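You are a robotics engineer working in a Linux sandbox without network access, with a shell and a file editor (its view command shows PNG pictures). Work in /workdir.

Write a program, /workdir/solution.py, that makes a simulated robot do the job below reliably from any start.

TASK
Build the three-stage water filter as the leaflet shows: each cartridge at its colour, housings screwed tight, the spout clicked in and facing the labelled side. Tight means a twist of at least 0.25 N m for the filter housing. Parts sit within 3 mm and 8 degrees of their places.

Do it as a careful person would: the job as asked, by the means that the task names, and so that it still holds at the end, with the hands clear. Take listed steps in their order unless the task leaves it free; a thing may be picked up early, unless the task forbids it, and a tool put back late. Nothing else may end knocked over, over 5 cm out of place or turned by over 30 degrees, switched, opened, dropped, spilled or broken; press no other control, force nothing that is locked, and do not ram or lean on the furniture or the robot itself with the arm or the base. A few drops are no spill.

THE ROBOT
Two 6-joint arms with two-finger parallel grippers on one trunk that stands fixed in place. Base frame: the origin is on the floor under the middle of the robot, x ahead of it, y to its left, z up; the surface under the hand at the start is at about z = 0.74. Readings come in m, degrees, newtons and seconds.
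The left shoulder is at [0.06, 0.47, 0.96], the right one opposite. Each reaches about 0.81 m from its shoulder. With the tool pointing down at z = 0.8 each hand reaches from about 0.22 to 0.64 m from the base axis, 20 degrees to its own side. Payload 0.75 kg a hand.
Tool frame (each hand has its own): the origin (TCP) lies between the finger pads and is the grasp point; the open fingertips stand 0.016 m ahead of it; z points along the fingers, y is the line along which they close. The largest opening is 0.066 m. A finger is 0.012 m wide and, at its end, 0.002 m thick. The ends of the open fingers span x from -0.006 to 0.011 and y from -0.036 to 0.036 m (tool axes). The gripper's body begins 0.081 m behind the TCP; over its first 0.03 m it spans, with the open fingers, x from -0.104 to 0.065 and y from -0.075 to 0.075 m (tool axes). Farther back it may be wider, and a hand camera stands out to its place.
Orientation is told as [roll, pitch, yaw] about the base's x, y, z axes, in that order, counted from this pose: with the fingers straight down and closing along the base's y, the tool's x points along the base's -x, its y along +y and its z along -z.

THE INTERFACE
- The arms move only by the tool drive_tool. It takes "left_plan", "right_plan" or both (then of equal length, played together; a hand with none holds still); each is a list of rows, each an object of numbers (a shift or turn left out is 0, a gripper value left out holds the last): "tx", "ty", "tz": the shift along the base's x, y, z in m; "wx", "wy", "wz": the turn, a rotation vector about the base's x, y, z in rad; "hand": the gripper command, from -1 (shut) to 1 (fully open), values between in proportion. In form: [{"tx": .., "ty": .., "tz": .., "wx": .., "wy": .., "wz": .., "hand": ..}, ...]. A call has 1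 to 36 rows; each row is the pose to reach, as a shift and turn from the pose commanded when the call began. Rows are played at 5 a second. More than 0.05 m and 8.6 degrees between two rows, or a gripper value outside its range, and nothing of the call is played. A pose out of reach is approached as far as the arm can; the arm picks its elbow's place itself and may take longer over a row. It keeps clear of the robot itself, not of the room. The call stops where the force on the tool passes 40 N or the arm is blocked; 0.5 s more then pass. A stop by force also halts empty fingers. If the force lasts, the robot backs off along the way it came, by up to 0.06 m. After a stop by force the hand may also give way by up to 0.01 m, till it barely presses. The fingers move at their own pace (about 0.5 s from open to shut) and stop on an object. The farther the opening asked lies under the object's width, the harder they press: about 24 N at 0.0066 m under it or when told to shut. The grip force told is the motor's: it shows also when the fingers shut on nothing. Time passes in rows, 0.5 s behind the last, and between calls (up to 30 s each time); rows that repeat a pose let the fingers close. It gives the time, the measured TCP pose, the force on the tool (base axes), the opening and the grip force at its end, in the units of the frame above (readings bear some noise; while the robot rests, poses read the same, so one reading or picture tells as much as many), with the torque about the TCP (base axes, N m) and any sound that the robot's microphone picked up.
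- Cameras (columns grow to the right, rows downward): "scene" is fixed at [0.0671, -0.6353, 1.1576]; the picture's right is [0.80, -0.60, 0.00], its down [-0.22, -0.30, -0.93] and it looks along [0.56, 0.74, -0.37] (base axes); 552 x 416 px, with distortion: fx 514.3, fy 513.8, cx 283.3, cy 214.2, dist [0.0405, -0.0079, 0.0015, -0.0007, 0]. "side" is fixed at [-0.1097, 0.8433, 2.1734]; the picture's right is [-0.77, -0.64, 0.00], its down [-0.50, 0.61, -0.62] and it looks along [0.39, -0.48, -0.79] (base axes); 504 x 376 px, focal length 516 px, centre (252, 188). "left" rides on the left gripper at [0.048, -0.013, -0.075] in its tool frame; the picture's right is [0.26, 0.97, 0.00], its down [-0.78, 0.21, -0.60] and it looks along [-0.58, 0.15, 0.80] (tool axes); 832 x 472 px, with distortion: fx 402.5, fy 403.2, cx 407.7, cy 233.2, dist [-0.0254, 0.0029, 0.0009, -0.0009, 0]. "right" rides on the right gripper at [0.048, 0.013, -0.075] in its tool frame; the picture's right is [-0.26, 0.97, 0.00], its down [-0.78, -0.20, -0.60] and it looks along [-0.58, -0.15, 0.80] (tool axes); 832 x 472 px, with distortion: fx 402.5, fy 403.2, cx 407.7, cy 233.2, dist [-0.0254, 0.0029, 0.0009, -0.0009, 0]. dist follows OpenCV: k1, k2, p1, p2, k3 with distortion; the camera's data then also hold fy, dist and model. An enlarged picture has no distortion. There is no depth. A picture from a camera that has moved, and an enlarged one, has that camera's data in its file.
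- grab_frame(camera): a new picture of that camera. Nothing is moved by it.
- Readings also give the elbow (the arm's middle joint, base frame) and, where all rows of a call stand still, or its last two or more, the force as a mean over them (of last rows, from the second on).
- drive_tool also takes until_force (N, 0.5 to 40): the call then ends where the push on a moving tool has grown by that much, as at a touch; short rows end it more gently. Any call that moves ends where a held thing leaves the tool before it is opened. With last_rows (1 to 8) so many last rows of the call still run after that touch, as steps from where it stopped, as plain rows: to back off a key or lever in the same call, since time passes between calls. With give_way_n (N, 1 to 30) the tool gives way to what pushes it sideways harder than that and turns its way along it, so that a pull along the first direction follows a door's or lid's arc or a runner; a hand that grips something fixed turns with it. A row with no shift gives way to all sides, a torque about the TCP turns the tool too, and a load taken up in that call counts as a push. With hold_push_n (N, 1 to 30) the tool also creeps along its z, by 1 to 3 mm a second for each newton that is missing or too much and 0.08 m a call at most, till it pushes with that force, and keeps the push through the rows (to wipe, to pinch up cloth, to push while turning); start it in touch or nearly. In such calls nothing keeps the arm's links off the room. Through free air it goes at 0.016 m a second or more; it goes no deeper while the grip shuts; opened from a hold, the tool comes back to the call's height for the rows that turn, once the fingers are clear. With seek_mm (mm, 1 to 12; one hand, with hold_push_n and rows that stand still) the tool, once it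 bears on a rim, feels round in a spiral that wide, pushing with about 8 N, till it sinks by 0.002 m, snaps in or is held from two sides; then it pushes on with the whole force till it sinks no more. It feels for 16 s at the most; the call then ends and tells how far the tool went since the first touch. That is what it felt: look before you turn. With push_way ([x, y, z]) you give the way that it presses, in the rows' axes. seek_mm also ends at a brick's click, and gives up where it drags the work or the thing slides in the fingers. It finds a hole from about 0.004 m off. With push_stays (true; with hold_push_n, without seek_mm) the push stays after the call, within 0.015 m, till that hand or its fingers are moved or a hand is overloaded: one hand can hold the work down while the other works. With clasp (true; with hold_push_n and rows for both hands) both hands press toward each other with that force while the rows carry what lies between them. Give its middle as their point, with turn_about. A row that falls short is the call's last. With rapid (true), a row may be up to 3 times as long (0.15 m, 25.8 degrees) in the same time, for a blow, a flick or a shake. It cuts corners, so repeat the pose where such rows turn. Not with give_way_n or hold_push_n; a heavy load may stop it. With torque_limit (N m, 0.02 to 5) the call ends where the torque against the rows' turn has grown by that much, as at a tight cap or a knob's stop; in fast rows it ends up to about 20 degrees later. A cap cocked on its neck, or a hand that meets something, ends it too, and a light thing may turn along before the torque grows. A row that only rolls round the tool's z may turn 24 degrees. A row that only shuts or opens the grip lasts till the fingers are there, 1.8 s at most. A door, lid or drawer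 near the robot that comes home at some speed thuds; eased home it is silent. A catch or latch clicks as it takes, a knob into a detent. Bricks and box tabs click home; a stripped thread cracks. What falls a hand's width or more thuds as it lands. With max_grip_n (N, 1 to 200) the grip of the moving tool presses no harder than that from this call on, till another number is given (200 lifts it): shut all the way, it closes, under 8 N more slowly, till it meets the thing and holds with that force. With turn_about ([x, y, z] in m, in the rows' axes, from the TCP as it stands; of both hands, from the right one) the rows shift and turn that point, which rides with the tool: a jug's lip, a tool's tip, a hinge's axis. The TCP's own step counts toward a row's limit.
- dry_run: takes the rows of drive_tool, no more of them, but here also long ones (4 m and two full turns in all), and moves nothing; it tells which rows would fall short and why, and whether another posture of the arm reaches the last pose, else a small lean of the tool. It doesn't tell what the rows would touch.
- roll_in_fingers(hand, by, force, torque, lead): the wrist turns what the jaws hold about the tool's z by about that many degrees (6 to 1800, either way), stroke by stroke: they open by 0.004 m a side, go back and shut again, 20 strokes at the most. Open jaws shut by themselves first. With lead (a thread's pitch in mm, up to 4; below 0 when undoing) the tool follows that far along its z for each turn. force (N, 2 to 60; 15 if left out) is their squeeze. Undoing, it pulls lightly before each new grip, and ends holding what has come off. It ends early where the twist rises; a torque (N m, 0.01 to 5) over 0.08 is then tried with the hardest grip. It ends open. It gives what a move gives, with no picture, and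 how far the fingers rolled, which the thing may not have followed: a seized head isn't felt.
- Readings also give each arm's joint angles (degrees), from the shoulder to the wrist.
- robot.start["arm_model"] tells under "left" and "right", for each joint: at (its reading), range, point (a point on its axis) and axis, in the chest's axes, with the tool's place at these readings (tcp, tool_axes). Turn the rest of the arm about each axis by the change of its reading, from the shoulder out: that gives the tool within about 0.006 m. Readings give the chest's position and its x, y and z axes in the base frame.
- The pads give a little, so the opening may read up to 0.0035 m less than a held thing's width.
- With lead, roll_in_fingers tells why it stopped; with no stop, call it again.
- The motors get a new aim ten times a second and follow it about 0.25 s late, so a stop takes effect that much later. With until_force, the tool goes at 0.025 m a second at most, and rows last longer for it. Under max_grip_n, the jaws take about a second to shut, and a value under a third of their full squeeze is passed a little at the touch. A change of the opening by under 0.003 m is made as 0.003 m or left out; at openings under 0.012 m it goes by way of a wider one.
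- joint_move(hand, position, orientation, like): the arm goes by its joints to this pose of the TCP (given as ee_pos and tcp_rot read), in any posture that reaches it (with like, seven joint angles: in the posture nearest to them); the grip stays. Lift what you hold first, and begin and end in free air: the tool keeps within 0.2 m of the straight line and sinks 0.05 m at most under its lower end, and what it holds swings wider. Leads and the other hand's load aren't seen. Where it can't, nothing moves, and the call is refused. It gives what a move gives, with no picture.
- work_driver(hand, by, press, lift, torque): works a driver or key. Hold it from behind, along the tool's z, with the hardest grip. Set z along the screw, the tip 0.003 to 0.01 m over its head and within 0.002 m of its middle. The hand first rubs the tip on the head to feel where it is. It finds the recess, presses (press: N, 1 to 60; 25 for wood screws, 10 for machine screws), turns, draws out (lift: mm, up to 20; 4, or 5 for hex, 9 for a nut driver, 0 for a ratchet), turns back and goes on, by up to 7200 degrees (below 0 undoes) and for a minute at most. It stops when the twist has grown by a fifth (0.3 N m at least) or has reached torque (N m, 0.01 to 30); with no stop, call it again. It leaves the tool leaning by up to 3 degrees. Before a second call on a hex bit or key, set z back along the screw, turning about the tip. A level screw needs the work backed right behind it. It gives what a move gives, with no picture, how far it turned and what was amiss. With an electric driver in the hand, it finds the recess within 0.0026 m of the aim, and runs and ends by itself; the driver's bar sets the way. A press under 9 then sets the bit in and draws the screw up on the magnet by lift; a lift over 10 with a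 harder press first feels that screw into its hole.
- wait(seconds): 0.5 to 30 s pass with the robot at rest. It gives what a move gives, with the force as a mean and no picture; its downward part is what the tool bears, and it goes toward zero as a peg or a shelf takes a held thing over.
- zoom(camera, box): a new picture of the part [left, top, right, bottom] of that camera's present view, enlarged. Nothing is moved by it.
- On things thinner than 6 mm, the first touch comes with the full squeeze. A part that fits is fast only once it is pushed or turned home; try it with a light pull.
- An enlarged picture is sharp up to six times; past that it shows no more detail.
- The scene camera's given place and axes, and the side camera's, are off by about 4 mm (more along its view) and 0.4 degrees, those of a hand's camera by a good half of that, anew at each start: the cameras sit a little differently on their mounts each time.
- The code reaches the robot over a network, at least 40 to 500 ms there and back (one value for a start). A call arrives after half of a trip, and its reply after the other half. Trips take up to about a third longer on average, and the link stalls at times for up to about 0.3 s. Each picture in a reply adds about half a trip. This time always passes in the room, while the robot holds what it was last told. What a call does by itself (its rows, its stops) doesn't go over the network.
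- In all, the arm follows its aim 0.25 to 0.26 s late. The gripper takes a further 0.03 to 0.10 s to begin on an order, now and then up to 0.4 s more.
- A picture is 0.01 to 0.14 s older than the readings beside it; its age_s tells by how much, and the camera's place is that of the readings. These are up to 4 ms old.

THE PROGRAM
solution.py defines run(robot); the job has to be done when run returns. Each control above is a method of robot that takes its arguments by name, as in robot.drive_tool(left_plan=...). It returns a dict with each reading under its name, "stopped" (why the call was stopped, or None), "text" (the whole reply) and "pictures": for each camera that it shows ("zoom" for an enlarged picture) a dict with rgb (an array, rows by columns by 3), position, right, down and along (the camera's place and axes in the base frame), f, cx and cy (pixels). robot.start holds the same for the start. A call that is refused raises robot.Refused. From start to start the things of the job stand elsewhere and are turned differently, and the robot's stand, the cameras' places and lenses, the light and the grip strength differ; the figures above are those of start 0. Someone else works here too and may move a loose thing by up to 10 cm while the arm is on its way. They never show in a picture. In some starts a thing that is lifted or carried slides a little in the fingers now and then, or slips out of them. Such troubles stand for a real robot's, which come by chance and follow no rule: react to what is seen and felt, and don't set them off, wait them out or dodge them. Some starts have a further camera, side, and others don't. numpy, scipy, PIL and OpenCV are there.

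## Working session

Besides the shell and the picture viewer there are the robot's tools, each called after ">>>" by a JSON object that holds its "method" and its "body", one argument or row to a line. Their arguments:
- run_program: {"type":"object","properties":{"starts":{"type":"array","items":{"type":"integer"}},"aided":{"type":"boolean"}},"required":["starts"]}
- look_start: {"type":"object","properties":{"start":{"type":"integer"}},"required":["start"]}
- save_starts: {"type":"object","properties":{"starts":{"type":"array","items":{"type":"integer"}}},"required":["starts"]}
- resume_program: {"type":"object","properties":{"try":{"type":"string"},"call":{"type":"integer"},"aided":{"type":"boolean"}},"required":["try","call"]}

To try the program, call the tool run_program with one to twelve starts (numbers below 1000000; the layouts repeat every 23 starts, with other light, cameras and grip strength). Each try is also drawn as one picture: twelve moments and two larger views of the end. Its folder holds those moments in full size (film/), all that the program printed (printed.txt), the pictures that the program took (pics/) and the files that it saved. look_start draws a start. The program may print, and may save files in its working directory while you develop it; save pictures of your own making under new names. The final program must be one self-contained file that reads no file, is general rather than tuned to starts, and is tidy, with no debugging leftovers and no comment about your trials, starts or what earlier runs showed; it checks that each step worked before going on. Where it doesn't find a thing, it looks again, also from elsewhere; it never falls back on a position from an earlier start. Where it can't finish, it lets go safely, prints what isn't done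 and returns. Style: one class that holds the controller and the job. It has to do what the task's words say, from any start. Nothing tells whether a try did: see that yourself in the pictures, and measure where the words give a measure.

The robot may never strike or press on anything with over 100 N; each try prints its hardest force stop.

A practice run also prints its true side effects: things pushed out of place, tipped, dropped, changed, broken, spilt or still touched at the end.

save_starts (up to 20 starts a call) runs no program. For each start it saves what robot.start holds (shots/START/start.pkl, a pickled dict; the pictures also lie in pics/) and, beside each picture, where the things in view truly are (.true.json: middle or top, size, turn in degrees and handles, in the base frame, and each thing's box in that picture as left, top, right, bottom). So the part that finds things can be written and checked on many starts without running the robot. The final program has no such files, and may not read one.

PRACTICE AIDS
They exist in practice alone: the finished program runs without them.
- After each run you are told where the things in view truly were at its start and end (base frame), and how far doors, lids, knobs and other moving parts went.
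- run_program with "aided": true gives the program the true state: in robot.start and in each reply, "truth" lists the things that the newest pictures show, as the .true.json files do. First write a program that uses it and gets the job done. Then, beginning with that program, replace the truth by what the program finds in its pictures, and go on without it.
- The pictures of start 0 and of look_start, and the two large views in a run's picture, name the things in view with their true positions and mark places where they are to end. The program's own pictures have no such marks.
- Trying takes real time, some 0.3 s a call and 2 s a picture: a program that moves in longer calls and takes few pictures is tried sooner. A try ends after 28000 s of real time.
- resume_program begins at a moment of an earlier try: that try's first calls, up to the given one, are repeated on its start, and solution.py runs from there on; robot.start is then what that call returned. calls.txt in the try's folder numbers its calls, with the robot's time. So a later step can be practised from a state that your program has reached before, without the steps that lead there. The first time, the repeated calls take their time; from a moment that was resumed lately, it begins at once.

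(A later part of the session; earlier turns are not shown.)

```bash
cd /workdir; cat src/10_geometry.py src/40_kinds.py src/50_outline.py
```

```text
"""Builds the three-stage water filter.

The hand cameras calibrate both arms on the holes in the base's necks. The base is slid within reach, and each part
is found by its outline, gripped, measured again in the fingers, put on and checked. Lengths are in metres.
"""
from contextlib import suppress
from itertools import islice
from types import SimpleNamespace as Record

import cv2
import numpy as np
from scipy import ndimage
from scipy.spatial import cKDTree
from scipy.spatial.transform import Rotation

MM, DEG = 0.001, np.pi / 180
X, Y, Z = 0, 1, 2
UP = np.array([0.0, 0.0, 1.0])
TABLE = 0.74
inverse = np.linalg.inv


# Poses are 4 x 4 matrices; most functions also take stacks of them.

def rot(axis, angle):
    R = np.zeros(np.shape(angle) + (3, 3))
    i, j = (axis + 1) % 3, (axis + 2) % 3
    R[..., axis, axis] = 1
    R[..., i, i] = R[..., j, j] = np.cos(angle)
    R[..., j, i], R[..., i, j] = np.sin(angle), -np.sin(angle)
    return R


def turn(vector):
    return Rotation.from_rotvec(vector).as_matrix()


def xyz(x, y, z):
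    return np.stack(np.broadcast_arrays(x, y, z), -1).astype(float)


def pose(axes=np.eye(3), place=(0, 0, 0)):
    T = np.zeros(np.broadcast_shapes(np.shape(axes)[:-2], np.shape(place)[:-1]) + (4, 4))
    T[..., :3, :3], T[..., :3, 3], T[..., 3, 3] = axes, place, 1
    return T


def flat_pose(place):
    """The pose on the table for x, y and yaw."""
    x, y, yaw = np.moveaxis(np.asarray(place), -1, 0)
    return pose(rot(Z, yaw), xyz(x, y, TABLE))


def flat_place(T):
    return np.r_[T[:2, 3], bearing(T[:, X])]


def apply(T, points):
    if np.ndim(points) == 1:
        return T[..., :3, :3] @ points + T[..., :3, 3]
    return points @ np.swapaxes(T[..., :3, :3], -1, -2) + T[..., None, :3, 3]


def moved(T, step):
    """T shifted by the step's first three numbers and turned about its own origin by any further ones."""
    step = np.asarray(step, float)
    axes = turn(step[..., 3:]) @ T[..., :3, :3] if step.shape[-1] > 3 else T[..., :3, :3]
    return pose(axes, T[..., :3, 3] + step[..., :3])


def gap(A, B):
    """The step that takes pose B to pose A."""
    twist = Rotation.from_matrix(A[..., :3, :3] @ np.swapaxes(B[..., :3, :3], -1, -2)).as_rotvec()
    return np.concatenate([A[..., :3, 3] - B[..., :3, 3], twist], -1)


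def norm(v):
    return np.sqrt(dot(v, v))


def dot(a, b):
    return np.einsum("...i,...i", a, b)


def unit(v):
    return v / (norm(v)[..., None] + 1e-12)


def bearing(v):
    return np.arctan2(v[..., 1], v[..., 0])


def tilt(T):
    return np.arccos(np.clip(T[..., Z, Z], -1, 1))


def wrap(angle):
    return (angle + np.pi) % (2 * np.pi) - np.pi


def circle(count):
    angles = np.arange(count) * 2 * np.pi / count
    return xyz(np.cos(angles), np.sin(angles), 0)


def linearised(function, x, step=1e-6):
    values = function(x + step * np.vstack([np.zeros(len(x)), np.eye(len(x))])).reshape(len(x) + 1, -1)
    return values[0], (values[1:] - values[0]).T / step


def damped_step(J, miss, damping):
    return np.linalg.solve(J.T @ J + np.eye(J.shape[1]) * np.square(damping), J.T @ miss)


def filled(path):
    """The postures, with more of them in between."""
    return np.vstack([path[0]] + [np.linspace(a, b, int(abs(b - a).max() / (2 * DEG)) + 2)[1:]
                                  for a, b in zip(path, path[1:])])


# Solids stand for things in tests of clearance and of lines of sight. They are given in millimetres.

def block(low, high):
    low, high = np.multiply(low, MM), np.multiply(high, MM)
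    return Record(frame=pose(place=(low + high) / 2), half=(high - low) / 2, round=False)


def rod(start, end, radius, bore=None):
    start, end = np.multiply(start, MM), np.multiply(end, MM)
    along = end - start
    inner = -radius if bore is None else bore
    return Record(frame=pose(rot(Z, bearing(along)) @ rot(Y, np.arccos(unit(along)[Z])), (start + end) / 2), round=True,
                  half=np.array([(radius - inner) / 2 * MM, (radius + inner) / 2 * MM, norm(along) / 2]))


def placed(solids, T):
    return [Record(frame=T @ solid.frame, half=solid.half, round=solid.round) for solid in solids]


def distance_to(solids, points, limit=0.08):
    """Each point's signed distance from the nearest solid, up to the limit."""
    flat = np.reshape(points, (-1, 3))
    low, high = flat.min(0, initial=9), flat.max(0, initial=-9)
    least = np.full(len(flat), float(limit))
    for solid in solids:
        middle = solid.frame[:3, 3]
        if norm(middle - np.clip(middle, low, high)) < solid.half.sum() + limit:
            x, y, z = abs(solid.frame[:3, :3].T @ (flat - middle).T)
            if solid.round:
                beyond = np.array([abs(np.sqrt(x * x + y * y) - solid.half[Y]) - solid.half[X], z - solid.half[Z]])
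            else:
                beyond = np.array([x, y, z]) - solid.half[:, None]
            least = np.minimum(least, norm(np.maximum(beyond, 0).T) + np.minimum(beyond.max(0), 0))
    return least.reshape(np.shape(points)[:-1])


def skin(solids):
    """Points spread over the solids."""
    square = np.round(circle(8))
    return np.vstack([apply(solid.frame, (circle(8) * solid.half[:2].sum() if solid.round else square * solid.half) + z * UP)
                      for solid in solids for z in np.linspace(-1, 1, int(solid.half[Z] / 0.014) + 2) * solid.half[Z]])


# Outlines are given in millimetres. Each row holds a point, the edge's direction there, the normals of the two faces
# that meet in it, and a radius if the edge is the flank of a tube around that point.

def tube(path, radius):
    points, along = (path[1:] + path[:-1]) / 2, unit(np.diff(path, axis=0))
    return np.vstack([np.c_[points * MM, way * along, np.zeros((len(points), 6)), np.full(len(points), radius * MM)]
                      for way in ((1, -1) if radius else (1,))])


def lathe(profile, x=0, count=16):
    """A turned shape. Its profile of radii and heights runs up the outside; the two ends only give directions."""
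    profile, out, rows = np.array(profile, float), circle(count), []
    slopes = np.diff(profile, axis=0)
    normals = [unit(out * rise - UP * spread) for spread, rise in slopes]
    for (radius, z), below, above in zip(profile[1:], normals, normals[1:]):
        rows.append(np.c_[(out * radius + [x, 0, z]) * MM, np.cross(UP, out), below, above, np.zeros(count)])
    for (radius, z), (spread, rise) in zip(profile, slopes):
        if spread == 0 and rise > 5:
            rows.append(tube(xyz(x, 0, z + np.linspace(0, rise, int(rise / 8) + 2)), radius))
    return np.vstack(rows)


def rectangle(middle, length, width, step):
    corners = np.add(middle, xyz([-1, 1, 1, -1, -1], [-1, -1, 1, 1, -1], 0) * [length / 2, width / 2, 0])
    return np.vstack([tube(np.linspace(a, b, int(norm(b - a) / step) + 2), 0) for a, b in zip(corners, corners[1:])])


RED, ORANGE, BLUE, BLACK, WHITE, GREY, WOOD, CHROME = range(8)


def patches(*groups):
    """Points behind which the picture should show a colour."""
    return np.vstack([np.c_[points * MM, np.full(len(points), colour)] for colour, points in groups])


def kind_of(name, solids, grips=(), **traits):
    """Turns are those that leave a thing looking the same. Hollows are spaces in which a hand could get hooked. Lift is
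    how far above the table it may rest, and grain the step of the search for it. Grips are pairs of a cost and poses of
    the tool; their depths tell how far they bring the fingertips past the thing. Lowered onto the base at one of its
    places, its foot meets what guides it at the height entry, is let go at release, and is home at seat."""
    kind = Record(**{**dict(name=name, solids=solids, marks=skin(solids), hollows=[], edges=None, turns=pose()[None],
                            slants=pose()[None], rests=[pose()], places=(), lift=6 * MM, grain=6 * MM), **traits})
    if grips:
        kind.costs, kind.holds = map(np.array, zip(*((cost, hold) for cost, group in grips for hold in group)))
        marks = apply(inverse(kind.holds), kind.marks)
        kind.depths = FINGER[0, 0] - marks[..., Z].min(1, where=abs(marks[..., X]) < 0.025, initial=-11 * MM)
    return kind


def lying(height, radius):
    return pose(rot(X, np.pi / 2), [0, height / 2 * MM, radius * MM])


def holds(point, leans, pad=(0, 0, 0)):
    """Poses of the tool that bring a place between its pads to the point."""
    lean, roll = (angles.ravel() * DEG for angles in np.meshgrid(leans, [0, 180]))
    return pose(tool_axes(0, lean, roll), np.multiply(point, MM)) @ pose(place=np.multiply(pad, -MM))


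def barrel_grips(heights):
    """A low grip leaves room for a slip; a shallow one fits beside things."""
    return ([(0.012 * z, holds((0, 0, z), range(0, 91, 10))) for z in heights]
            + [(1.7, holds((0, 0, z), (60, 75, 90), (3, 0, 10))) for z in (15, 45, 80)])


def centre(kind, T):
    return apply(T, kind.height / 2 * UP)


SPINS = pose(rot(Z, np.arange(0, 360, 10) * DEG))
ACROSS = rot(Z, np.pi / 2)
QUARTER = np.linspace(0, np.pi / 2, 7)
PIPE = np.vstack([xyz(0, 0, np.linspace(48, 110, 10)), xyz(28 - 28 * np.cos(QUARTER), 0, 116.3 + 28 * np.sin(QUARTER)),
                  xyz(43.5 + 18.5 * np.sin(QUARTER), 0, 125.8 + 18.5 * np.cos(QUARTER)), xyz(62, 0, [118, 111, 104])])
# A ring is held by its wall, so that it stays round. It squares itself to pads that come at a slant.
WALL = np.array([-26.5, 0, 2.25])
SLANTS = pose(rot(Y, -np.arange(0, 31, 10) * DEG), WALL * MM) @ pose(place=-WALL * MM)
RING = kind_of("sealing ring", [rod((0, 0, 0), (0, 0, 4.5), 28.7, 24.3)], turns=SPINS, slants=SLANTS, lift=11 * MM,
               places=NECKS[::-1], width=4.5 * MM, height=4.5 * MM, entry=46 * MM, release=46 * MM, seat=DECK, opening=14 * MM,
               grips=[(0, pose(ACROSS, WALL * MM) @ holds((0, 0, 0), range(-40, 41, 10), (3, 0, 12.5)))],
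               edges=tube(circle(24)[np.arange(25) % 24] * 26.7 + 2.25 * UP, 2.25),
               colours=patches((RED, circle(16) * 26.5 + 2.25 * UP)))
BARREL = lathe([(8, 0), (19.4, 0), (19, 6.4), (19, 85.6), (19.4, 92), (7.8, 92), (7.8, 83)])
CARTRIDGES = [kind_of(name + " cartridge", [rod((0, 0, 0), (0, 0, 92), 19.4)], turns=SPINS, rests=[pose(), lying(92, 19)],
                      width=39 * MM, height=92 * MM, entry=SPIGOT_TOP, release=NECK_TOP, seat=NECK_TOP, opening=60 * MM,
                      places=[x], grips=barrel_grips((80, 62)), slants=pose(rot(X, [0, np.pi]), xyz(0, 0, [0, 92 * MM])),
                      edges=BARREL, colours=patches((colour, xyz(0, 0, np.arange(10, 83, 8)))))
              for x, name, colour in zip(NECKS, ("white", "black", "orange"), (WHITE, BLACK, ORANGE))]
HOUSING = kind_of("housing", [rod((0, 0, 0), (0, 0, 115), 27.8)], turns=SPINS, rests=[pose(), lying(115, 28)],
                  width=56 * MM, height=115 * MM, entry=137 * MM, release=36 * MM, seat=34 * MM, opening=WIDE,
                  places=NECKS, grips=barrel_grips((104, 94, 84, 72)),
                  edges=lathe([(24.5, 9), (24.5, 0), (27.9, 0), (27.4, 13.3), (27.4, 93), (27.6, 112), (24.8, 115), (0, 115)]),
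                  colours=patches((BLUE, circle(8) * 18 + 110 * UP), (BLUE, circle(8) * 27 + 7 * UP)))
SPOUT = kind_of("spout", [rod((0, 0, 0), (0, 0, 18), 6), rod((0, 0, 18), (0, 0, 43), 10)]
                + [rod(PIPE[a], PIPE[b], 4.3) for a, b in ((0, 10), (10, 13), (13, 16), (16, 18), (18, 22), (22, 26))],
                rests=[pose(), lying(149, 7), lying(149, 7) @ SPINS[18]], width=9 * MM, height=149 * MM,
                entry=48 * MM, release=31 * MM, seat=30 * MM, opening=26 * MM, places=[SOCKET],
                hollows=[block((0, -2, 0), (62, 2, 130))],
                grips=[(0, holds((9, 0, 122), range(-40, 41, 10)))]
                + [(cost, pose(rot(Z, side * DEG), xyz(x, 0, z) * MM) @ holds((0, 0, 0), range(50, 91, 10), (3, 0, 11)))
                   for cost, x, z in ((1, 0, 75), (1, 0, 100), (1.5, 62, 111)) for side in (-115, -90, -65, 65, 90, 115)],
                edges=np.vstack([lathe([(6, 1), (6, 18), (9.8, 18), (9.8, 42.6), (4.6, 46)], count=8), tube(PIPE, 4.3)]),
                colours=patches((CHROME, xyz(0, 0, np.arange(5, 45, 9))), (CHROME, PIPE[1::3])))
SLEEVE = kind_of("spout's sleeve", [rod((0, 0, 0), (0, 0, 18), 9.5)])
TRAY = kind_of("tray", [block((-135, -105, 0), (135, 105, 4))]
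               + [block((x - 2, -105, 0), (x + 2, 105, 14)) for x in (-133, 133)]
               + [block((-135, y - 2, 0), (135, y + 2, 14)) for y in (-103, 103)],
               lift=0, grain=12 * MM, height=14 * MM, edges=rectangle((0, 0, 13), 270, 210, 20),
               colours=patches((GREY, rectangle((0, 0, 8), 240, 180, 60)[:, :3] / MM),
                               (WOOD, rectangle((0, 0, 8), 310, 250, 70)[:, :3] / MM)))
BASE = kind_of("base", [block((-150, -50, 0), (150, 50, 29)), rod((125, 0, 29), (125, 0, 48), 12)]
               + [rod((x, 0, 29), (x, 0, top), radius) for x in NECKS / MM for radius, top in ((23.5, 44), (6, 61))],
               lift=0, grain=8 * MM, height=61 * MM,
               edges=np.vstack([rectangle((0, 0, 28.5), 294, 94, 25), lathe([(11.7, 29), (11.7, 48), (7.7, 48), (6, 45)], 125)]
                               + [lathe([(23.5, 29), (23.5, 42), (20.5, 45), (6, 45), (6, 59)], x, 12) for x in NECKS / MM]
                               + [rectangle((x, LABELS / MM, 29), 50, 11, 10) for x in NECKS / MM]),
               colours=patches((GREY, rectangle((0, 10, 29), 270, 56, 50)[:, :3] / MM),
                               (WOOD, rectangle((0, 0, 29), 360, 160, 70)[:, :3] / MM)))
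# The table, the robot's stand, and the slope at the table's far side behind which the leaflet stands.
ROOM = [block((140, -650, 640), (950, 650, 740)), block((-200, -650, 640), (190, 650, 835)),
        *placed([block((0, -270, 0), (150, 270, 310))], pose(rot(Y, 29 * DEG), [0.715, 0, TABLE]))]
UNSEEN = [block((140, -650, 640), (950, 650, 895))]


# Finding things by their outlines and colours.

def free_of_fingers(view, tool, opening):
    free = np.ones(view.rgb.shape[:2], np.uint8)
    for side in (-1, 1):
        corners = [[[x, side * (opening / 2 + y), z] for x in (low, high) for y in (0, thickness)]
                   for z, low, high, thickness in FINGER]
        pixels = project(view, apply(tool, np.array(corners))).astype(np.int32)
        for k in range(len(FINGER) - 1):
            cv2.fillConvexPoly(free, cv2.convexHull(pixels[k:k + 2].reshape(-1, 2)), 0)
    return cv2.erode(free, np.ones((7, 7)), borderValue=0)


def shown(view, points, camera=None):
    return sample(view.free, project(view, points, camera)) > 0.5


def hidden(solids, points, eye):
    along = points[:, None] + unit(eye - points)[:, None] * np.geomspace(4 * MM, 0.16, 24)[:, None]
    return (distance_to(solids, along, 0) < -0.7 * MM).any(1)


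def ramp(value, low, high):
    return np.clip((value - low) / (high - low), 0, 1)


def log_light(view):
    return np.log(cv2.GaussianBlur(view.rgb.astype(np.float32), (0, 0), 0.9) + 15)


def features(view):
    """Maps of how well each colour shows, and of the distance to the nearest edge of each of eight directions."""
    if not hasattr(view, "colours"):
        light = log_light(view)
        red, green, blue = np.moveaxis(light, -1, 0)
        warmth = red - blue
        dx, dy = cv2.Sobel(light, -1, 1, 0) / 8, cv2.Sobel(light, -1, 0, 1) / 8
        slope, zoom = np.sqrt(((dx + 1j * dy) ** 2).mean(-1)), view.focus[0] / 400
        glitter = cv2.GaussianBlur(np.minimum(abs(slope) * zoom, 0.06), (0, 0), 2 * zoom)
        maps = [ramp(red - 2 * green + blue, 0.12, 0.3) * ramp(warmth, 0.1, 0.3),
                ramp(warmth, 0.65, 0.95) * ramp(green - blue, 0.2, 0.35), ramp(warmth, -0.22, -0.45),
                ramp(red, 4.8, 4.3) * ramp(warmth, -0.5, -0.3), ramp(abs(warmth - 0.1), 0.45, 0.3) * ramp(green, 4.2, 4.6),
                ramp(abs(warmth), 0.3, 0.18), ramp(warmth, 0.15, 0.3),
                ramp(abs(warmth - 0.12), 0.4, 0.22) * ramp(glitter, 0.015, 0.04)]
        view.colours = (np.array(maps) * 255).astype(np.uint8)
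        edges = cv2.Canny(*((part * 1000).astype(np.int16) for part in (slope.real, slope.imag)), 14, 28, L2gradient=True)
        gaps = [cv2.distanceTransform((~((edges > 0) & (np.cos(2 * np.angle(slope) - k * np.pi / 4) > 0.75))).astype(np.uint8),
                                      cv2.DIST_L2, 3) for k in range(8)]
        view.gaps = np.minimum(gaps, 255).round().astype(np.uint8)
    return view.colours, view.gaps


def outline(edges, T, view):
    """The edges' points, their pixels, their normals in the picture, and whether they face the camera."""
    middles, along, below, above, radius = np.split(edges, [3, 6, 9, 12], 1)
    to_eye = apply(inverse(T), view.camera[:3, 3])[..., None, :] - middles
    aside = np.cross(along, to_eye)
    sine = np.minimum(radius / (norm(aside)[..., None] + 1e-9), 1)
    aside = unit(aside)
    points = middles + radius * (np.sqrt(1 - sine ** 2) * aside + sine * np.cross(aside, along))
    camera = inverse(T) @ view.camera
    pixels = project(view, points, camera)
    normals = unit(project(view, points + 0.1 * MM * along, camera) - pixels) @ [[0, -1], [1, 0]]
    return apply(T, points), pixels, normals, (dot(below, to_eye) >= 0) | (dot(above, to_eye) >= 0)


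def cells(view, pixels):
    columns, rows = np.moveaxis(np.round(pixels).clip(0, np.array(view.free.shape[::-1]) - 1).astype(int), -1, 0)
    return rows, columns


def colour_match(kind, poses, views):
    """The share of the kind's colours that the views show at each pose."""
    found, count = 0, 0.3 * len(kind.colours)
    for view in views:
        rows, columns = cells(view, project(view, kind.colours[:, :3], inverse(poses) @ view.camera))
        free = view.free[rows, columns]
        found = found + (features(view)[0][kind.colours[:, 3].astype(int), rows, columns] * free).sum(-1) / 255
        count = count + free.sum(-1)
    return found / count


def edge_match(edges, poses, views, tolerance, screens=None):
    """The share of the edges that the views show at each pose, beyond what they show by chance a little to the side."""
    found, count = 0, 0.15 * len(edges)
    sidesteps = np.array([0, -1, 1, -2, 2]) * (4 * MM + 2 * tolerance)
    for view in views:
        points, pixels, normals, usable = outline(edges, poses, view)
        usable &= view.free[cells(view, pixels)] > 0
        if screens:
            usable &= ~hidden(screens, points, view.camera[:3, 3])
        scale = view.focus[0] / norm(points - view.camera[:3, 3])
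        rows, columns = cells(view, pixels + np.multiply.outer(sidesteps, normals * scale[..., None]))
        gaps = features(view)[1][np.round(bearing(normals) * 8 / np.pi).astype(int) % 8, rows, columns]
        found, count = found + (usable * np.exp(-(gaps / (1 + tolerance * scale)) ** 2)).sum(-1), count + usable.sum(-1)
    chance = found[1:].mean(0)
    return (found[0] - chance) / (count - chance)


def best_poses(kind, views, posed, guesses, steps, random):
    """Whittles guesses down to the poses that best explain the views, the best first."""
    for fineness in np.geomspace(0.8, 0.22, 12):
        poses = posed(guesses)
        colour = np.concatenate([colour_match(kind, part, views) for part in np.array_split(poses, len(poses) // 4000 + 1)])
        kept = np.argsort(-colour.clip(0, 0.65))[:np.clip(len(poses) // 6, 8000, 12000)]
        edges = kind.edges[::len(kind.edges) // int(25 / fineness) + 1] if len(views) > 1 else kind.edges
        score = (0.2 + colour[kept]) * np.concatenate([edge_match(edges, poses[part], views, kind.grain * fineness)
                                                       for part in np.array_split(kept, len(kept) // 2000 + 1)])
        kept = kept[np.argsort(-score)]
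        firsts = np.unique(np.round(guesses[kept, :2] / steps[:2] / 3), axis=0, return_index=True)[1]
        kept = kept[np.sort(firsts)[:int(130 * fineness)]]
        jitter = random.normal(size=(30, len(kept), len(steps))) ** 3 * 0.6 * fineness * steps
        guesses = np.vstack([guesses[kept], *(guesses[kept] + jitter)])
    return poses[kept]


def sunk(kind, poses, ground):
    """How far a thing at each pose would have to rise to lie on top of the table and of those solids."""
    grid = xyz(*np.mgrid[0.15:0.8:0.004, -0.65:0.65:0.004], 0)
    heights = np.full(grid.shape[:2], TABLE + 0.16)
    for _ in range(25):
        heights = np.maximum(heights - distance_to(ground, grid + heights[..., None] * UP).clip(0), TABLE)
    marks = apply(poses, kind.marks[::len(kind.marks) // 70 * 2 + 1])
    cells = np.round((marks - grid[0, 0])[..., :2] / 0.004).astype(int).clip(0, np.array(heights.shape) - 1)
    return (heights[cells[..., X], cells[..., Y]] - marks[..., Z]).max(-1)


def resting_poses(kind, rest, views, middle, reach, ground, random):
    """Likely poses of a thing that rests that way near the middle. Given a ground of solids, it may lie askew on them."""
    low, high, sway = (-0.05, 0.06, 0.25) if ground else (0, kind.lift, 0)

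    def posed(values):
        lift, pitch, roll, slide = values[:, 3:].T
        return (flat_pose(values[:, :3]) @ pose(rot(X, sway * pitch), xyz(0, 0, lift.clip(low, high) + rest[Z, 3]))
                @ pose(rot(Y, sway * roll), xyz(0, sway * slide, 0)) @ moved(rest, -rest[Z, 3] * UP))

    count = int((reach / kind.grain) ** 2 * (3 if kind.turns is SPINS and tilt(rest) < 0.5 else 25) + 1000) * (5 if ground else 1)
    spots = np.sqrt(random.random((count, 1))) * reach * rot(Z, random.uniform(0, 7, count))[:, :2, X] + middle[:2]
    guesses = np.c_[spots, random.uniform([-np.pi, 0], [np.pi, high], (count, 2)), random.laplace(0, [1, 1.5, 0], (count, 3))]
    if ground:
        guesses[count // 4:, 3] += sunk(kind, posed(guesses[count // 4:]), ground)
    return best_poses(kind, views, posed, guesses, [kind.grain / 2, kind.grain / 2, 0.1, 3 * MM, 0.35, 0.8, 0.02], random)


def slipped_poses(kind, tool, grasp, views, random):
    """Likely poses of a held thing that may have slid and swung between the pads and, if it is thin, rolled."""
    tubes = kind.edges[kind.edges[:, 12] > 0]
    pivot, along = tubes[norm(apply(grasp, tubes[:, :3])).argmin(), :6].reshape(2, 3)

    def posed(values):
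        x, z, swing, roll = values.T
        rolled = pose(turn(np.outer(roll * (kind.width < 0.02), along)), pivot) @ pose(place=-pivot)
        return tool @ pose(rot(Y, swing.clip(-1, 1)), xyz(x, 0, z)) @ grasp @ rolled

    guesses = random.normal(size=(3000, 4)) * random.uniform(0.3, 2, (3000, 1)) * [10 * MM, 10 * MM, 12 * DEG, 12 * DEG]
    return best_poses(kind, views, posed, guesses, [2 * MM, 2 * MM, 3 * DEG, 5 * DEG], random)


def refine(edges, T, views, screens, spread, reach=4 * MM):
    """Draws the outline onto the strongest edges within reach. The spread tells how far each of the pose's three shifts
    and three turns may be off."""
    start, ruler = T, np.linspace(-1, 1, 49)
    lights = [log_light(view) for view in views]
    clear = [~hidden(screens, outline(edges, T, view)[0], view.camera[:3, 3]) for view in views]
    for window in np.geomspace(reach, 0.8 * MM, 6):
        slopes, misses = [], []
        for view, light, usable in zip(views, lights, clear):
            points, pixels, normals, facing = outline(edges, T, view)
            scale = view.focus[0] / norm(points - view.camera[:3, 3])
            span = 2 + window * scale
            profile = sample(light, pixels[:, None] + np.outer(span, ruler)[..., None] * normals[:, None])
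            strength = ndimage.gaussian_filter1d(norm(np.gradient(profile, ruler, axis=1)), 1.2) / span[:, None]
            peaks = strength * (strength == ndimage.maximum_filter1d(strength, 5)) * (1 - ruler ** 2)
            usable = usable & facing & shown(view, points)
            weight = usable * np.sqrt(ramp(peaks.max(1), 0.01, 0.05)) / (0.4 + 0.25 * MM * scale)
            J = linearised(lambda x: dot(project(view, apply(moved(T, x) @ inverse(T), points)), normals), np.zeros(6))[1]
            slopes.append(J * weight[:, None])
            misses.append(ruler[peaks.argmax(1)] * span * weight)
        J, miss, drift = np.vstack(slopes), np.concatenate(misses), gap(T, start)
        step, trust = drift, np.ones(len(miss))
        for _ in range(5):
            step = damped_step(J * trust[:, None], (miss + J @ drift) * trust, 2 / np.asarray(spread))
            trust = 1 / np.hypot(1, (miss - J @ (step - drift)) * MM / window)
        T = moved(start, step)
    return T
```

```bash
cd /workdir; cat src/60_motion.py src/70_looking.py src/75_stock.py
```

```text
HOVER, PITCH = 28 * MM, 4 * MM


class FilterBuilder:
    """The controller and the job. A step that goes wrong raises RuntimeError, and its part is tried afresh."""

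    def __init__(self, robot):
        self.robot, self.random = robot, np.random.default_rng(0)
        self.troubles = (RuntimeError, ValueError, robot.Refused)
        self.room, self.things, self.parts, self.base = ROOM + UNSEEN, [], [], None
        self.sightings, self.base_places, self.drag = [], [], 16.0
        self.doubted, self.snapped, self.lost = set(), False, None
        self.arms = {hand: Record(hand=hand, errors=np.zeros(17), camera_offsets=[], opening=WIDE, held=None, visited=[])
                     for hand in SIDE}
        self.read(robot.start)
        for arm in self.arms.values():
            arm.first_view = self.develop(arm, robot.start["pictures"][arm.hand])
            arm.command = arm.q

    # Moving the arms

    def read(self, reply):
        self.snapped |= "snap" in str(reply.get("heard"))
        weight = np.array([8.0] * 3 + [1.0] * 3)
        for hand, arm in self.arms.items():
            q = np.delete(reply[hand + "_joint angles"], 2) * JOINT_SIGNS[hand] * DEG
            axes = Rotation.from_euler("xyz", reply[hand + "_tcp_rot"], degrees=True).as_matrix() @ DOWN
            arm.read_pose = pose(axes, reply[hand + "_ee_pos"])
            arm.q = q + damped_step(jacobian(hand, q) * weight[:, None], gap(arm.read_pose, forward(hand, q)) * weight, 1)
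            arm.width = reply[hand + "_width"]
        return reply

    def tool(self, arm, q=None):
        return true_tool(arm.hand, arm.q if q is None else q, arm.errors)

    def posture(self, arm, T):
        return joints_for(arm.hand, inverse(mount(arm.hand, arm.errors)) @ T) - arm.errors[:6]

    def lead(self, arm, q, way, push=np.zeros(3)):
        """The command at which the soft joints, moving that way, come to rest at q while the tool pushes so hard."""
        give = COMPLIANCE * joint_loads(arm.hand, q, -push)
        return q - give + way * (FRICTION + LOAD_FRICTION * abs(give))

    def anchor(self, arm):
        """Sets the commanded pose outright, where it isn't known."""
        arm.goal, arm.way = np.clip(arm.q, *JOINT_RANGE), np.zeros(6)
        command = self.lead(arm, arm.goal, 0)
        T = forward(arm.hand, command)
        angles = Rotation.from_matrix(T[:3, :3] @ DOWN).as_euler("xyz", degrees=True)
        like = np.insert(command * JOINT_SIGNS[arm.hand] / DEG, 2, 0)
        with suppress(self.robot.Refused):
            self.read(self.robot.joint_move(hand=arm.hand, position=T[:3, 3].tolist(), orientation=angles.tolist(),
                                            like=like.tolist()))
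            arm.command = command

    def play(self, arm, commands, **options):
        for first in range(0, len(commands), 36):
            part = np.array(commands[first:first + 36])
            steps = gap(forward(arm.hand, part), forward(arm.hand, arm.command))
            rows = [dict(zip(("tx", "ty", "tz", "wx", "wy", "wz"), step), hand=2 * arm.opening / WIDE - 1)
                    for step in steps.tolist()]
            stop = self.read(self.robot.drive_tool(**{arm.hand + "_plan": rows}, **options))["stopped"]
            arm.command = arm.q if stop else part[-1]
            if stop:
                self.anchor(arm)
                raise RuntimeError(stop)

    def follow(self, arm, path, speed, push=np.zeros(3), **options):
        """Takes the arm through the postures, easing in and out."""
        path = filled([arm.goal, *path])
        if joint_margin(path).min() < -2 * DEG:
            raise RuntimeError("a move would leave the arm's reach")
        ways = [arm.way]
        for step in np.diff(path, axis=0):
            ways.append(np.clip(ways[-1] + step / (0.15 * DEG), -1, 1))
        commands = filled([arm.command, *self.lead(arm, path[1:], np.array(ways[1:]), push)])
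        poses = forward(arm.hand, commands)
        steps = gap(poses[1:], poses[:-1])
        time = np.r_[0, np.cumsum(np.maximum(norm(steps[:, :3]) / 0.044, norm(steps[:, 3:]) / (8 * DEG)) + 1e-9)]
        pace = np.convolve(np.ones(int(time[-1] / speed) + 1), np.ones(3 if time[-1] > 0.4 else 1))
        moments = np.cumsum(np.r_[pace, 0]) / pace.sum() * time[-1]
        arm.goal, arm.way = path[-1], ways[-1]
        self.play(arm, np.transpose([np.interp(moments, time, joint) for joint in commands.T]), **options)

    def line(self, arm, start, end):
        step = gap(end, start)
        count = int(max(norm(step[:3]) / 0.01, norm(step[3:]) / (4 * DEG))) + 2
        return self.posture(arm, moved(start, np.linspace(0, 1, count)[1:, None] * step))

    def glide(self, arm, T, speed=0.4, **options):
        self.follow(arm, self.line(arm, self.tool(arm, arm.goal), T), speed, **options)

    def shift(self, arm, step, speed=0.4, **options):
        self.glide(arm, moved(self.tool(arm, arm.goal), step), speed, **options)

    def settle(self, arm, T, tip=np.zeros(3), tolerance=0.9 * MM):
        """Nudges the arm, mainly at the wrist, which sticks least, till a point on the tool is where T would have it."""
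        freedom, weight = np.array([0.1, 0.4, 0.1, 1, 1, 1]), np.array([1, 1, 0.5, 0.02, 0.02, 0.02])
        for nudges in range(10):
            now = self.tool(arm)
            miss = np.r_[apply(T, tip) - apply(now, tip), gap(T, now)[3:]] * weight
            if norm(miss[:3]) < tolerance * (1 + nudges / 10):
                break
            J = jacobian(arm.hand, arm.q, tip) * weight[:, None] * freedom
            self.follow(arm, [arm.goal + 1.5 / (2 + nudges) * freedom * damped_step(J, miss, 0.004)], 0.4)

    def grip(self, arm, opening):
        arm.opening = opening
        self.play(arm, [arm.command] * 2)

    # Keeping clear

    def obstacles(self, arm, ignore=(), alone=False):
        solids, other = list(self.room), self.arms[OTHER[arm.hand]]
        if not alone:
            T, joints, _ = chain(other.hand, other.q)
            solids += placed(GRIPPER, T) + [rod(a / MM, b / MM, 45) for a, b in zip(joints[1:3], joints[2:4])]
        for thing in self.things:
            if not any(thing is spared for spared in (arm.held, *ignore)):
                solids += placed(thing.kind.solids + thing.kind.hollows, thing.pose)
        return solids

    def surroundings(self, part):
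        """What stands on or beside the table, apart from the part."""
        return ROOM[1:] + [solid for thing in self.things if thing is not part for solid in placed(thing.kind.solids, thing.pose)]

    def clearance(self, arm, postures, opening=None, ignore=(), working=False):
        """How far the arm and its load are from all else. In working postures the fingertips may touch down, and neither
        the load counts nor the other arm, which will make way."""
        T, joints, _ = chain(arm.hand, postures + arm.errors[:6])
        balls = np.vstack([PALM, finger_balls(arm.width if opening is None else opening)])
        if arm.held and not working:
            balls = np.vstack([balls, np.insert(apply(arm.grasp, arm.held.kind.marks), 3, 0, 1)])
        raised = working * np.clip(balls[:, [Z]] + 4 * MM, 0, 9 * MM) * UP
        forearm = np.linspace(joints[..., 2, :], joints[..., 3, :], 8, axis=-2)
        points = apply(mount(arm.hand, arm.errors), np.concatenate([apply(T, balls[:, :3]) + raised, forearm], -2))
        return (distance_to(self.obstacles(arm, ignore, working), points) - np.r_[balls[:, 3], [0.04] * 8]).min(-1)

    def ease(self, arm, tools, back, opening, ignore):
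        """How well the arm can come to each tool pose from that far back: near 1 is comfortably, 0 only just."""
        postures = self.posture(arm, moved(tools, np.multiply.outer([0, 0.5, 1], back + 0 * tools[..., :3, 3])))
        ease = joint_margin(postures).min(0) / (7 * DEG)
        inside = ease > 0
        room = self.clearance(arm, postures[:, inside], opening, ignore, working=True).min(0)
        ease[inside] = np.minimum(ease[inside], room / (5 * MM))
        return np.tanh(ease)

    def route(self, arm, goal):
        """A way to the posture, raised as far as it needs to be to stay clear; None if there is none."""
        ends, best, least = np.array([arm.goal, goal]), None, np.inf
        for attempt in range(60):
            ways = unit(UP - self.tool(arm, ends)[:, :3, Z] * self.random.choice([0, 0, 1, 9], (2, 1)))
            out = self.random.normal(ways, self.random.uniform(0, 0.3)) * self.random.uniform(0, 3 * MM * attempt, (2, 1))
            near = self.posture(arm, moved(self.tool(arm, ends), out))
            near = np.where(joint_margin(near)[:, None] > 0, near, ends)
            rise = self.random.uniform(0.2, 1, (2, 1)) * min(attempt, 35) * DEG
            high = np.clip(near + rise * np.array([[0, -1, 0, 0, np.cos(q[3]), 0] for q in near]), *JOINT_RANGE)
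            path = filled([arm.goal, near[0], *high, near[1], goal])
            room = self.clearance(arm, path)
            gone = np.r_[0, np.cumsum(norm(np.diff(forward(arm.hand, path)[:, :3, 3], axis=0)))]
            wanted = np.minimum(room[0] + 0.1 * gone, room[-1] + 0.1 * (gone[-1] - gone)) - 1 * MM
            lack = (np.minimum(wanted, 0.035 if arm.held else 0.022) - room).max()
            if lack <= 0:
                return path
            if lack < least and room.min() > min(room[0] - 1 * MM, room[-1] - 1 * MM, 8 * MM):
                best, least = path, lack
        return best

    def travel(self, arm, T):
        path = self.route(arm, self.posture(arm, T))
        if path is None:
            raise RuntimeError("there is no clear way for the arm")
        self.follow(arm, path, 0.7 if arm.held else 1)
        if norm(gap(T, self.tool(arm))[:3]) > 0.03:
            raise RuntimeError("the arm has fallen short")

    def park(self, arm):
        rest = pose(tool_axes(0, 0), [0.3, 0.48 * SIDE[arm.hand], 1.02])
        if norm(gap(rest, self.tool(arm))[:3]) > 0.03:
            self.travel(arm, rest)

    def make_way(self, arm):
        self.park(self.arms[OTHER[arm.hand]])

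    # Looking

    def develop(self, arm, picture):
        axes = Rotation.from_matrix(np.transpose([picture["right"], picture["down"], picture["along"]])).as_matrix()
        arm.camera_offsets.append(picture["position"] - apply(arm.read_pose, CAMERA_MOUNT[arm.hand][:3, 3]))
        told = pose(axes, picture["position"] - np.median(arm.camera_offsets, 0))
        arm.q = joints_for(arm.hand, told @ inverse(CAMERA_MOUNT[arm.hand]))
        K = np.array([[picture["f"], 0, picture["cx"]], [0, picture.get("fy", picture["f"]), picture["cy"]], [0, 0, 1]])
        rgb = np.ascontiguousarray(picture["rgb"], np.uint8)
        if "dist" in picture:
            maps = cv2.initUndistortRectifyMap(K, np.array(picture["dist"], float), None, K, rgb.shape[1::-1], cv2.CV_32FC1)
            rgb = cv2.remap(rgb, *maps, cv2.INTER_CUBIC, borderMode=cv2.BORDER_REPLICATE)
        view = Record(arm=arm, q=arm.q, camera=true_camera(arm.hand, arm.q, arm.errors), rgb=rgb,
                      focus=K.diagonal()[:2], centre=K[:2, 2])
        view.free = free_of_fingers(view, self.tool(arm), arm.width)
        return view

    def look(self, arm, points=None):
        """A new view, enlarged to the points if there are any."""
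        if points is not None:
            size = np.array(arm.first_view.free.shape[::-1])
            pixels = project(arm.first_view, points, true_camera(arm.hand, arm.q, arm.errors)).clip(0, size)
            half = size * np.clip(((np.ptp(pixels, axis=0) + 50) / size).max(), 0.25, 1) / 2
            if half[0] < 0.42 * size[0]:
                middle = np.clip((pixels.min(0) + pixels.max(0)) / 2, half, size - half)
                box = np.r_[middle - half, middle + half].astype(int).tolist()
                return self.develop(arm, self.robot.zoom(camera=arm.hand, box=box)["pictures"]["zoom"])
        return self.develop(arm, self.robot.grab_frame(camera=arm.hand)["pictures"][arm.hand])

    def take_vantage(self, arm, points, weights=1, distances=(0.16, 0.3), slopes=(0.55, 1), ignore=()):
        """Moves the camera, if it can, to where it sees most of the points, from a new side and in a new posture."""
        count, draw = 3000, self.random.uniform
        targets = points[self.random.integers(len(points), size=count)]
        axes = tool_axes(bearing(targets - shoulder(arm.hand)) + draw(-0.8, 0.8, count), draw(-10, 60, count) * DEG,
                         draw(-np.pi, np.pi, count)) @ CAMERA_MOUNT[arm.hand][:3, :3]
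        sight = unit(axes @ [0, -0.15, 1])
        cameras = pose(axes, targets - sight * draw(*distances, (count, 1)))
        postures = self.posture(arm, cameras @ inverse(CAMERA_MOUNT[arm.hand]))
        usable = np.nonzero((joint_margin(postures) > 4 * DEG) & (np.digitize(-sight[:, Z], slopes) == 1))[0][:200]
        usable = usable[self.clearance(arm, postures[usable], WIDE) > 0.025]
        obstacles = self.obstacles(arm, ignore)[len(self.room):]
        middle, scores = points.mean(0), []
        last_side = unit(true_camera(arm.hand, arm.q, arm.errors)[:3, 3] - middle)
        for camera, q in zip(cameras[usable], postures[usable]):
            seen = shown(arm.first_view, points, camera) & (norm(points - camera[:3, 3]) < 1.3 * distances[1])
            novelty = min([1] + [norm((q - earlier) * [2, 2, 2, 1, 1, 0.5]) for earlier in arm.visited[-8:]])
            scores.append(np.mean(seen * weights) * (1 + novelty + min(0.7, norm(unit(camera[:3, 3] - middle) - last_side))))
        best = np.argsort(scores)[:-40:-1]
        clear = [1.01 - hidden(obstacles, points, camera[:3, 3]).mean() for camera in cameras[usable[best]]]
        for k in usable[best[np.argsort(-np.take(scores, best) * clear)[:5]]]:
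            path = self.route(arm, postures[k])
            if path is not None:
                arm.visited.append(postures[k])
                self.follow(arm, path, 1)
                if arm.opening < WIDE:
                    self.grip(arm, WIDE)
                return
        if distances[1] < 0.4:
            self.take_vantage(arm, points, weights, (0.26, 0.4), (slopes[0], 1), ignore)

    def survey(self, arm, middle, reach, count):
        """Views that together cover the table around a place."""
        grid = xyz(*np.mgrid[0.22:0.76:0.03, -0.6:0.61:0.03], TABLE + 0.04).reshape(-1, 3)
        grid = grid[norm(grid[:, :2] - middle[:2]) < reach]
        weights, views = 1.2 - norm(grid[:, :2] - middle[:2]) / reach, []
        for _ in range(count):
            self.take_vantage(arm, grid, weights, (0.26, 0.4))
            views.append(self.look(arm))
            weights[shown(views[-1], grid)] *= 0.35
        return views

    def calibrate(self):
        """Fits both arms' errors, and the places where the base has stood, to all sightings of the base."""
        x = np.r_[self.arms["left"].errors, self.arms["right"].errors, np.ravel(self.base_places)]
        prior = np.r_[ERROR_SPREAD ** -2, ERROR_SPREAD ** -2, np.zeros(len(x) - 34)]
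        for _ in range(3):
            information, slope = np.diag(prior + 1e-3), prior * x
            for s in self.sightings:
                used = np.r_[np.arange(17) + 17 * (s.hand == "right"), 34 + 3 * s.place + np.arange(3)]
                miss, J = linearised(lambda v: gap(inverse(flat_pose(v[:, 17:])) @ true_camera(s.hand, s.q, v[:, :17]),
                                                   s.camera) @ s.weight.T, x[used])
                s.trust = 1 / (1 + miss @ miss / 40)
                information[np.ix_(used, used)] += s.trust * J.T @ J
                slope[used] += s.trust * J.T @ miss
            x = x - np.linalg.solve(information, slope)
        self.arms["left"].errors, self.arms["right"].errors = x[:17], x[17:34]
        self.base_places = list(x[34:].reshape(-1, 3))
        self.base.pose = flat_pose(self.base_places[-1])

    def note_base(self, view):
        """Adds the view to the calibration if it shows the base's holes."""
        sighting = sight_base(view)
        if not sighting:
            return False
        seen = true_camera(view.arm.hand, view.q, view.arm.errors) @ inverse(sighting.camera)
        if not self.base:
            self.base = self.add(BASE, seen)
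        if self.base.unsettled:
            self.base_places.append(flat_place(seen))
            self.base.unsettled = False
        sighting.hand, sighting.q, sighting.place = view.arm.hand, view.q, len(self.base_places) - 1
        self.sightings.append(sighting)
        self.calibrate()
        if sighting.trust < 0.15:
            self.sightings.pop()
            self.calibrate()
            raise RuntimeError("the base isn't where it was")
        return True

    def study_base(self, arm, count):
        for _ in range(3 * count):
            points = apply(self.base.pose, np.vstack([HOLES[::2], xyz(NECKS, LABELS, DECK), [SOCKET, 0, NECK_TOP]]))
            self.take_vantage(arm, points, distances=(0.18, 0.34), ignore=[self.base])
            count -= self.note_base(self.look(arm, None if self.base.unsettled else points))
            if not count:
                return
        raise RuntimeError("the base isn't seen well enough")

    def add(self, kind, T):
        self.things.append(Record(kind=kind, pose=T, place=None, home=False, tries=0, tight=None, unsettled=True))
        return self.things[-1]

    def explore(self):
        """Looks the table over from a safe height and calibrates both arms."""
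        views = []
        for arm in self.arms.values():
            self.anchor(arm)
            self.park(arm)
        for arm in self.arms.values():
            views += self.survey(arm, xyz(0.52, 0.31 * SIDE[arm.hand], TABLE), 0.26, 4)
            for _ in range(12):
                views += self.survey(arm, xyz(0.5, 0, TABLE), 0.25, 1)
                if self.note_base(views[-1]) or self.base:
                    break
            else:
                raise RuntimeError("the base isn't to be seen")
            self.study_base(arm, 6)
            self.park(arm)
        self.study_base(self.arms["left"], 1)
        for view in views:
            view.camera = true_camera(view.arm.hand, view.q, view.arm.errors)
        return views

    # Keeping stock

    def screens(self, part, T):
        return [solid for thing in self.things for solid in placed(thing.kind.solids, T if thing is part else thing.pose)]

    def recognise(self, part, guesses, views, least_edges, spread=0.01, least_score=0):
        """Fits the part's outline from each guess, and takes the best pose as the part's if it is good enough."""
        kind, best, others = part.kind, least_score, ROOM[:1] + self.surroundings(part)
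        for T in guesses:
            T = refine(kind.edges, T, views, self.screens(part, T), [spread] * 3 + [15 * spread] * 3)
            edges, colours = edge_match(kind.edges, T, views, 0.8 * MM, self.screens(part, T)), colour_match(kind, T, views)
            buried = 0 if kind is BASE else np.mean(distance_to(others, apply(T, kind.marks)) < -6 * MM)
            score = edges + 0.6 * colours - 0.1 * np.sin(tilt(T)) - buried
            if edges > least_edges and score > best:
                best, part.pose = score, T
        return best > least_score

    def seats(self, part):
        """The places on the base that are free for the part, and its pose at each."""
        taken = [thing.place for thing in self.things if thing.kind is part.kind and thing is not part]
        return {x: self.base.pose @ pose(ACROSS.T, [x, 0, part.kind.seat]) for x in part.kind.places if x not in taken}

    def spot(self, part, views, middle, reach, askew=True, least_edges=0.38):
        """Whether the views show the part near the middle: resting flat or, if it may, askew on other things or on its seat."""
        kind, groups = part.kind, [[part.pose]]
        for ground in (None, self.surroundings(part)) if askew and kind.lift else (None,):
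            groups += [resting_poses(kind, rest, views, middle, reach, ground, self.random) for rest in kind.rests]
        groups += [moved(seat, np.outer([0, 7 * MM], UP)) for seat in self.seats(part).values()
                   if askew and norm(seat[:2, 3] - middle[:2]) < reach]
        twins = [centre(kind, thing.pose) for thing in self.things if thing.kind.edges is kind.edges and thing is not part]
        guesses = [T for group in groups
                   for T in islice((T for T in group if all(norm(centre(kind, T) - twin) > 0.03 for twin in twins)), 3)]
        return self.recognise(part, guesses, views, least_edges, least_score=0.68)

    def onlooker(self, point):
        """The free arm that is best placed to look at the point; the other one makes way."""
        arm = min((arm for arm in self.arms.values() if not arm.held),
                  key=lambda arm: norm(point - shoulder(arm.hand)) + 0.5 * norm(point - self.tool(arm)[:3, 3]))
        self.make_way(arm)
        return arm

    def search(self, part):
        """Looks for the part from a safe height: around where it was, then all over the table. A close look checks a find."""
        last, room, near = part.pose, self.room, centre(part.kind, part.pose)
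        thirds = sorted(xyz(0.47, [0, 0.35, -0.35], TABLE), key=lambda middle: norm(middle - near))
        for middle, reach in [(near, 0.14), (near, 0.2)] + [(middle, 0.3) for middle in thirds]:
            for arm in self.arms.values():
                self.park(arm)
            try:
                self.room = ROOM + UNSEEN
                views = self.survey(self.onlooker(middle), middle, reach, 5)
            finally:
                self.room = room
            if self.spot(part, views, middle, reach) and self.inspect(part):
                return
            part.pose = last
        part.tries += 4
        raise RuntimeError(f"the {part.kind.name} isn't to be seen")

    def inspect(self, part):
        """Whether two close views show the part about where it is thought to be."""
        points, middle = apply(part.pose, part.kind.marks), centre(part.kind, part.pose)
        arm, views = self.onlooker(middle), []
        for _ in range(2):
            self.take_vantage(arm, points, slopes=(0.55, 0.88), ignore=[part])
            views.append(self.look(arm, points))
        return (self.recognise(part, [part.pose], views, 0.62)
                or self.spot(part, views, middle, 0.04, least_edges=0.53 if part.kind.lift else 0.38))

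    def locate(self, part):
        if not self.inspect(part):
            self.search(part)

    def take_stock(self):
        """Finds all things, and lists the parts in the leaflet's order."""
        self.things, self.base, self.sightings, self.base_places = [], None, [], []
        views = self.explore()
        for hand, kinds in (("left", [TRAY, *CARTRIDGES[::-1]] + [RING] * 3), ("right", [TRAY] + [HOUSING] * 3 + [SPOUT])):
            middle = xyz(0.5, 0.3 * SIDE[hand], TABLE)
            for kind in kinds:
                thing = self.add(kind, pose(place=middle))
                if not self.spot(thing, [view for view in views if view.arm.hand == hand], middle, 0.27, askew=False):
                    self.search(thing)
                if kind is TRAY:
                    tray = thing
                elif kind is RING:
                    thing.bar = tray.pose[:3, Y]
                elif kind is SPOUT:
                    self.add(SLEEVE, thing.pose)
        handy = sorted(self.things, key=lambda thing: (tilt(thing.pose) > 1, thing.pose[X, 3]))
        self.parts = [thing for kind in (RING, *CARTRIDGES[::-1], HOUSING, SPOUT) for thing in handy if thing.kind is kind]
        self.room = ROOM
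        return True

    def check_base(self):
        """Looks whether the base is still in its place; if it isn't, what is fitted to it has gone along."""
        before = self.base.pose
        try:
            self.locate(self.base)
        finally:
            after = flat_pose(flat_place(self.base.pose))
            shift = norm(apply(after, HOLES) - apply(before, HOLES)).max()
            self.base.unsettled |= shift > 1.5 * MM
            self.base.pose = after if shift > 1.5 * MM else before
            if shift > 0.01:
                self.doubted.add(RING.name)
            for thing in self.things:
                if thing.place is not None:
                    thing.pose = self.base.pose @ inverse(before) @ thing.pose
```

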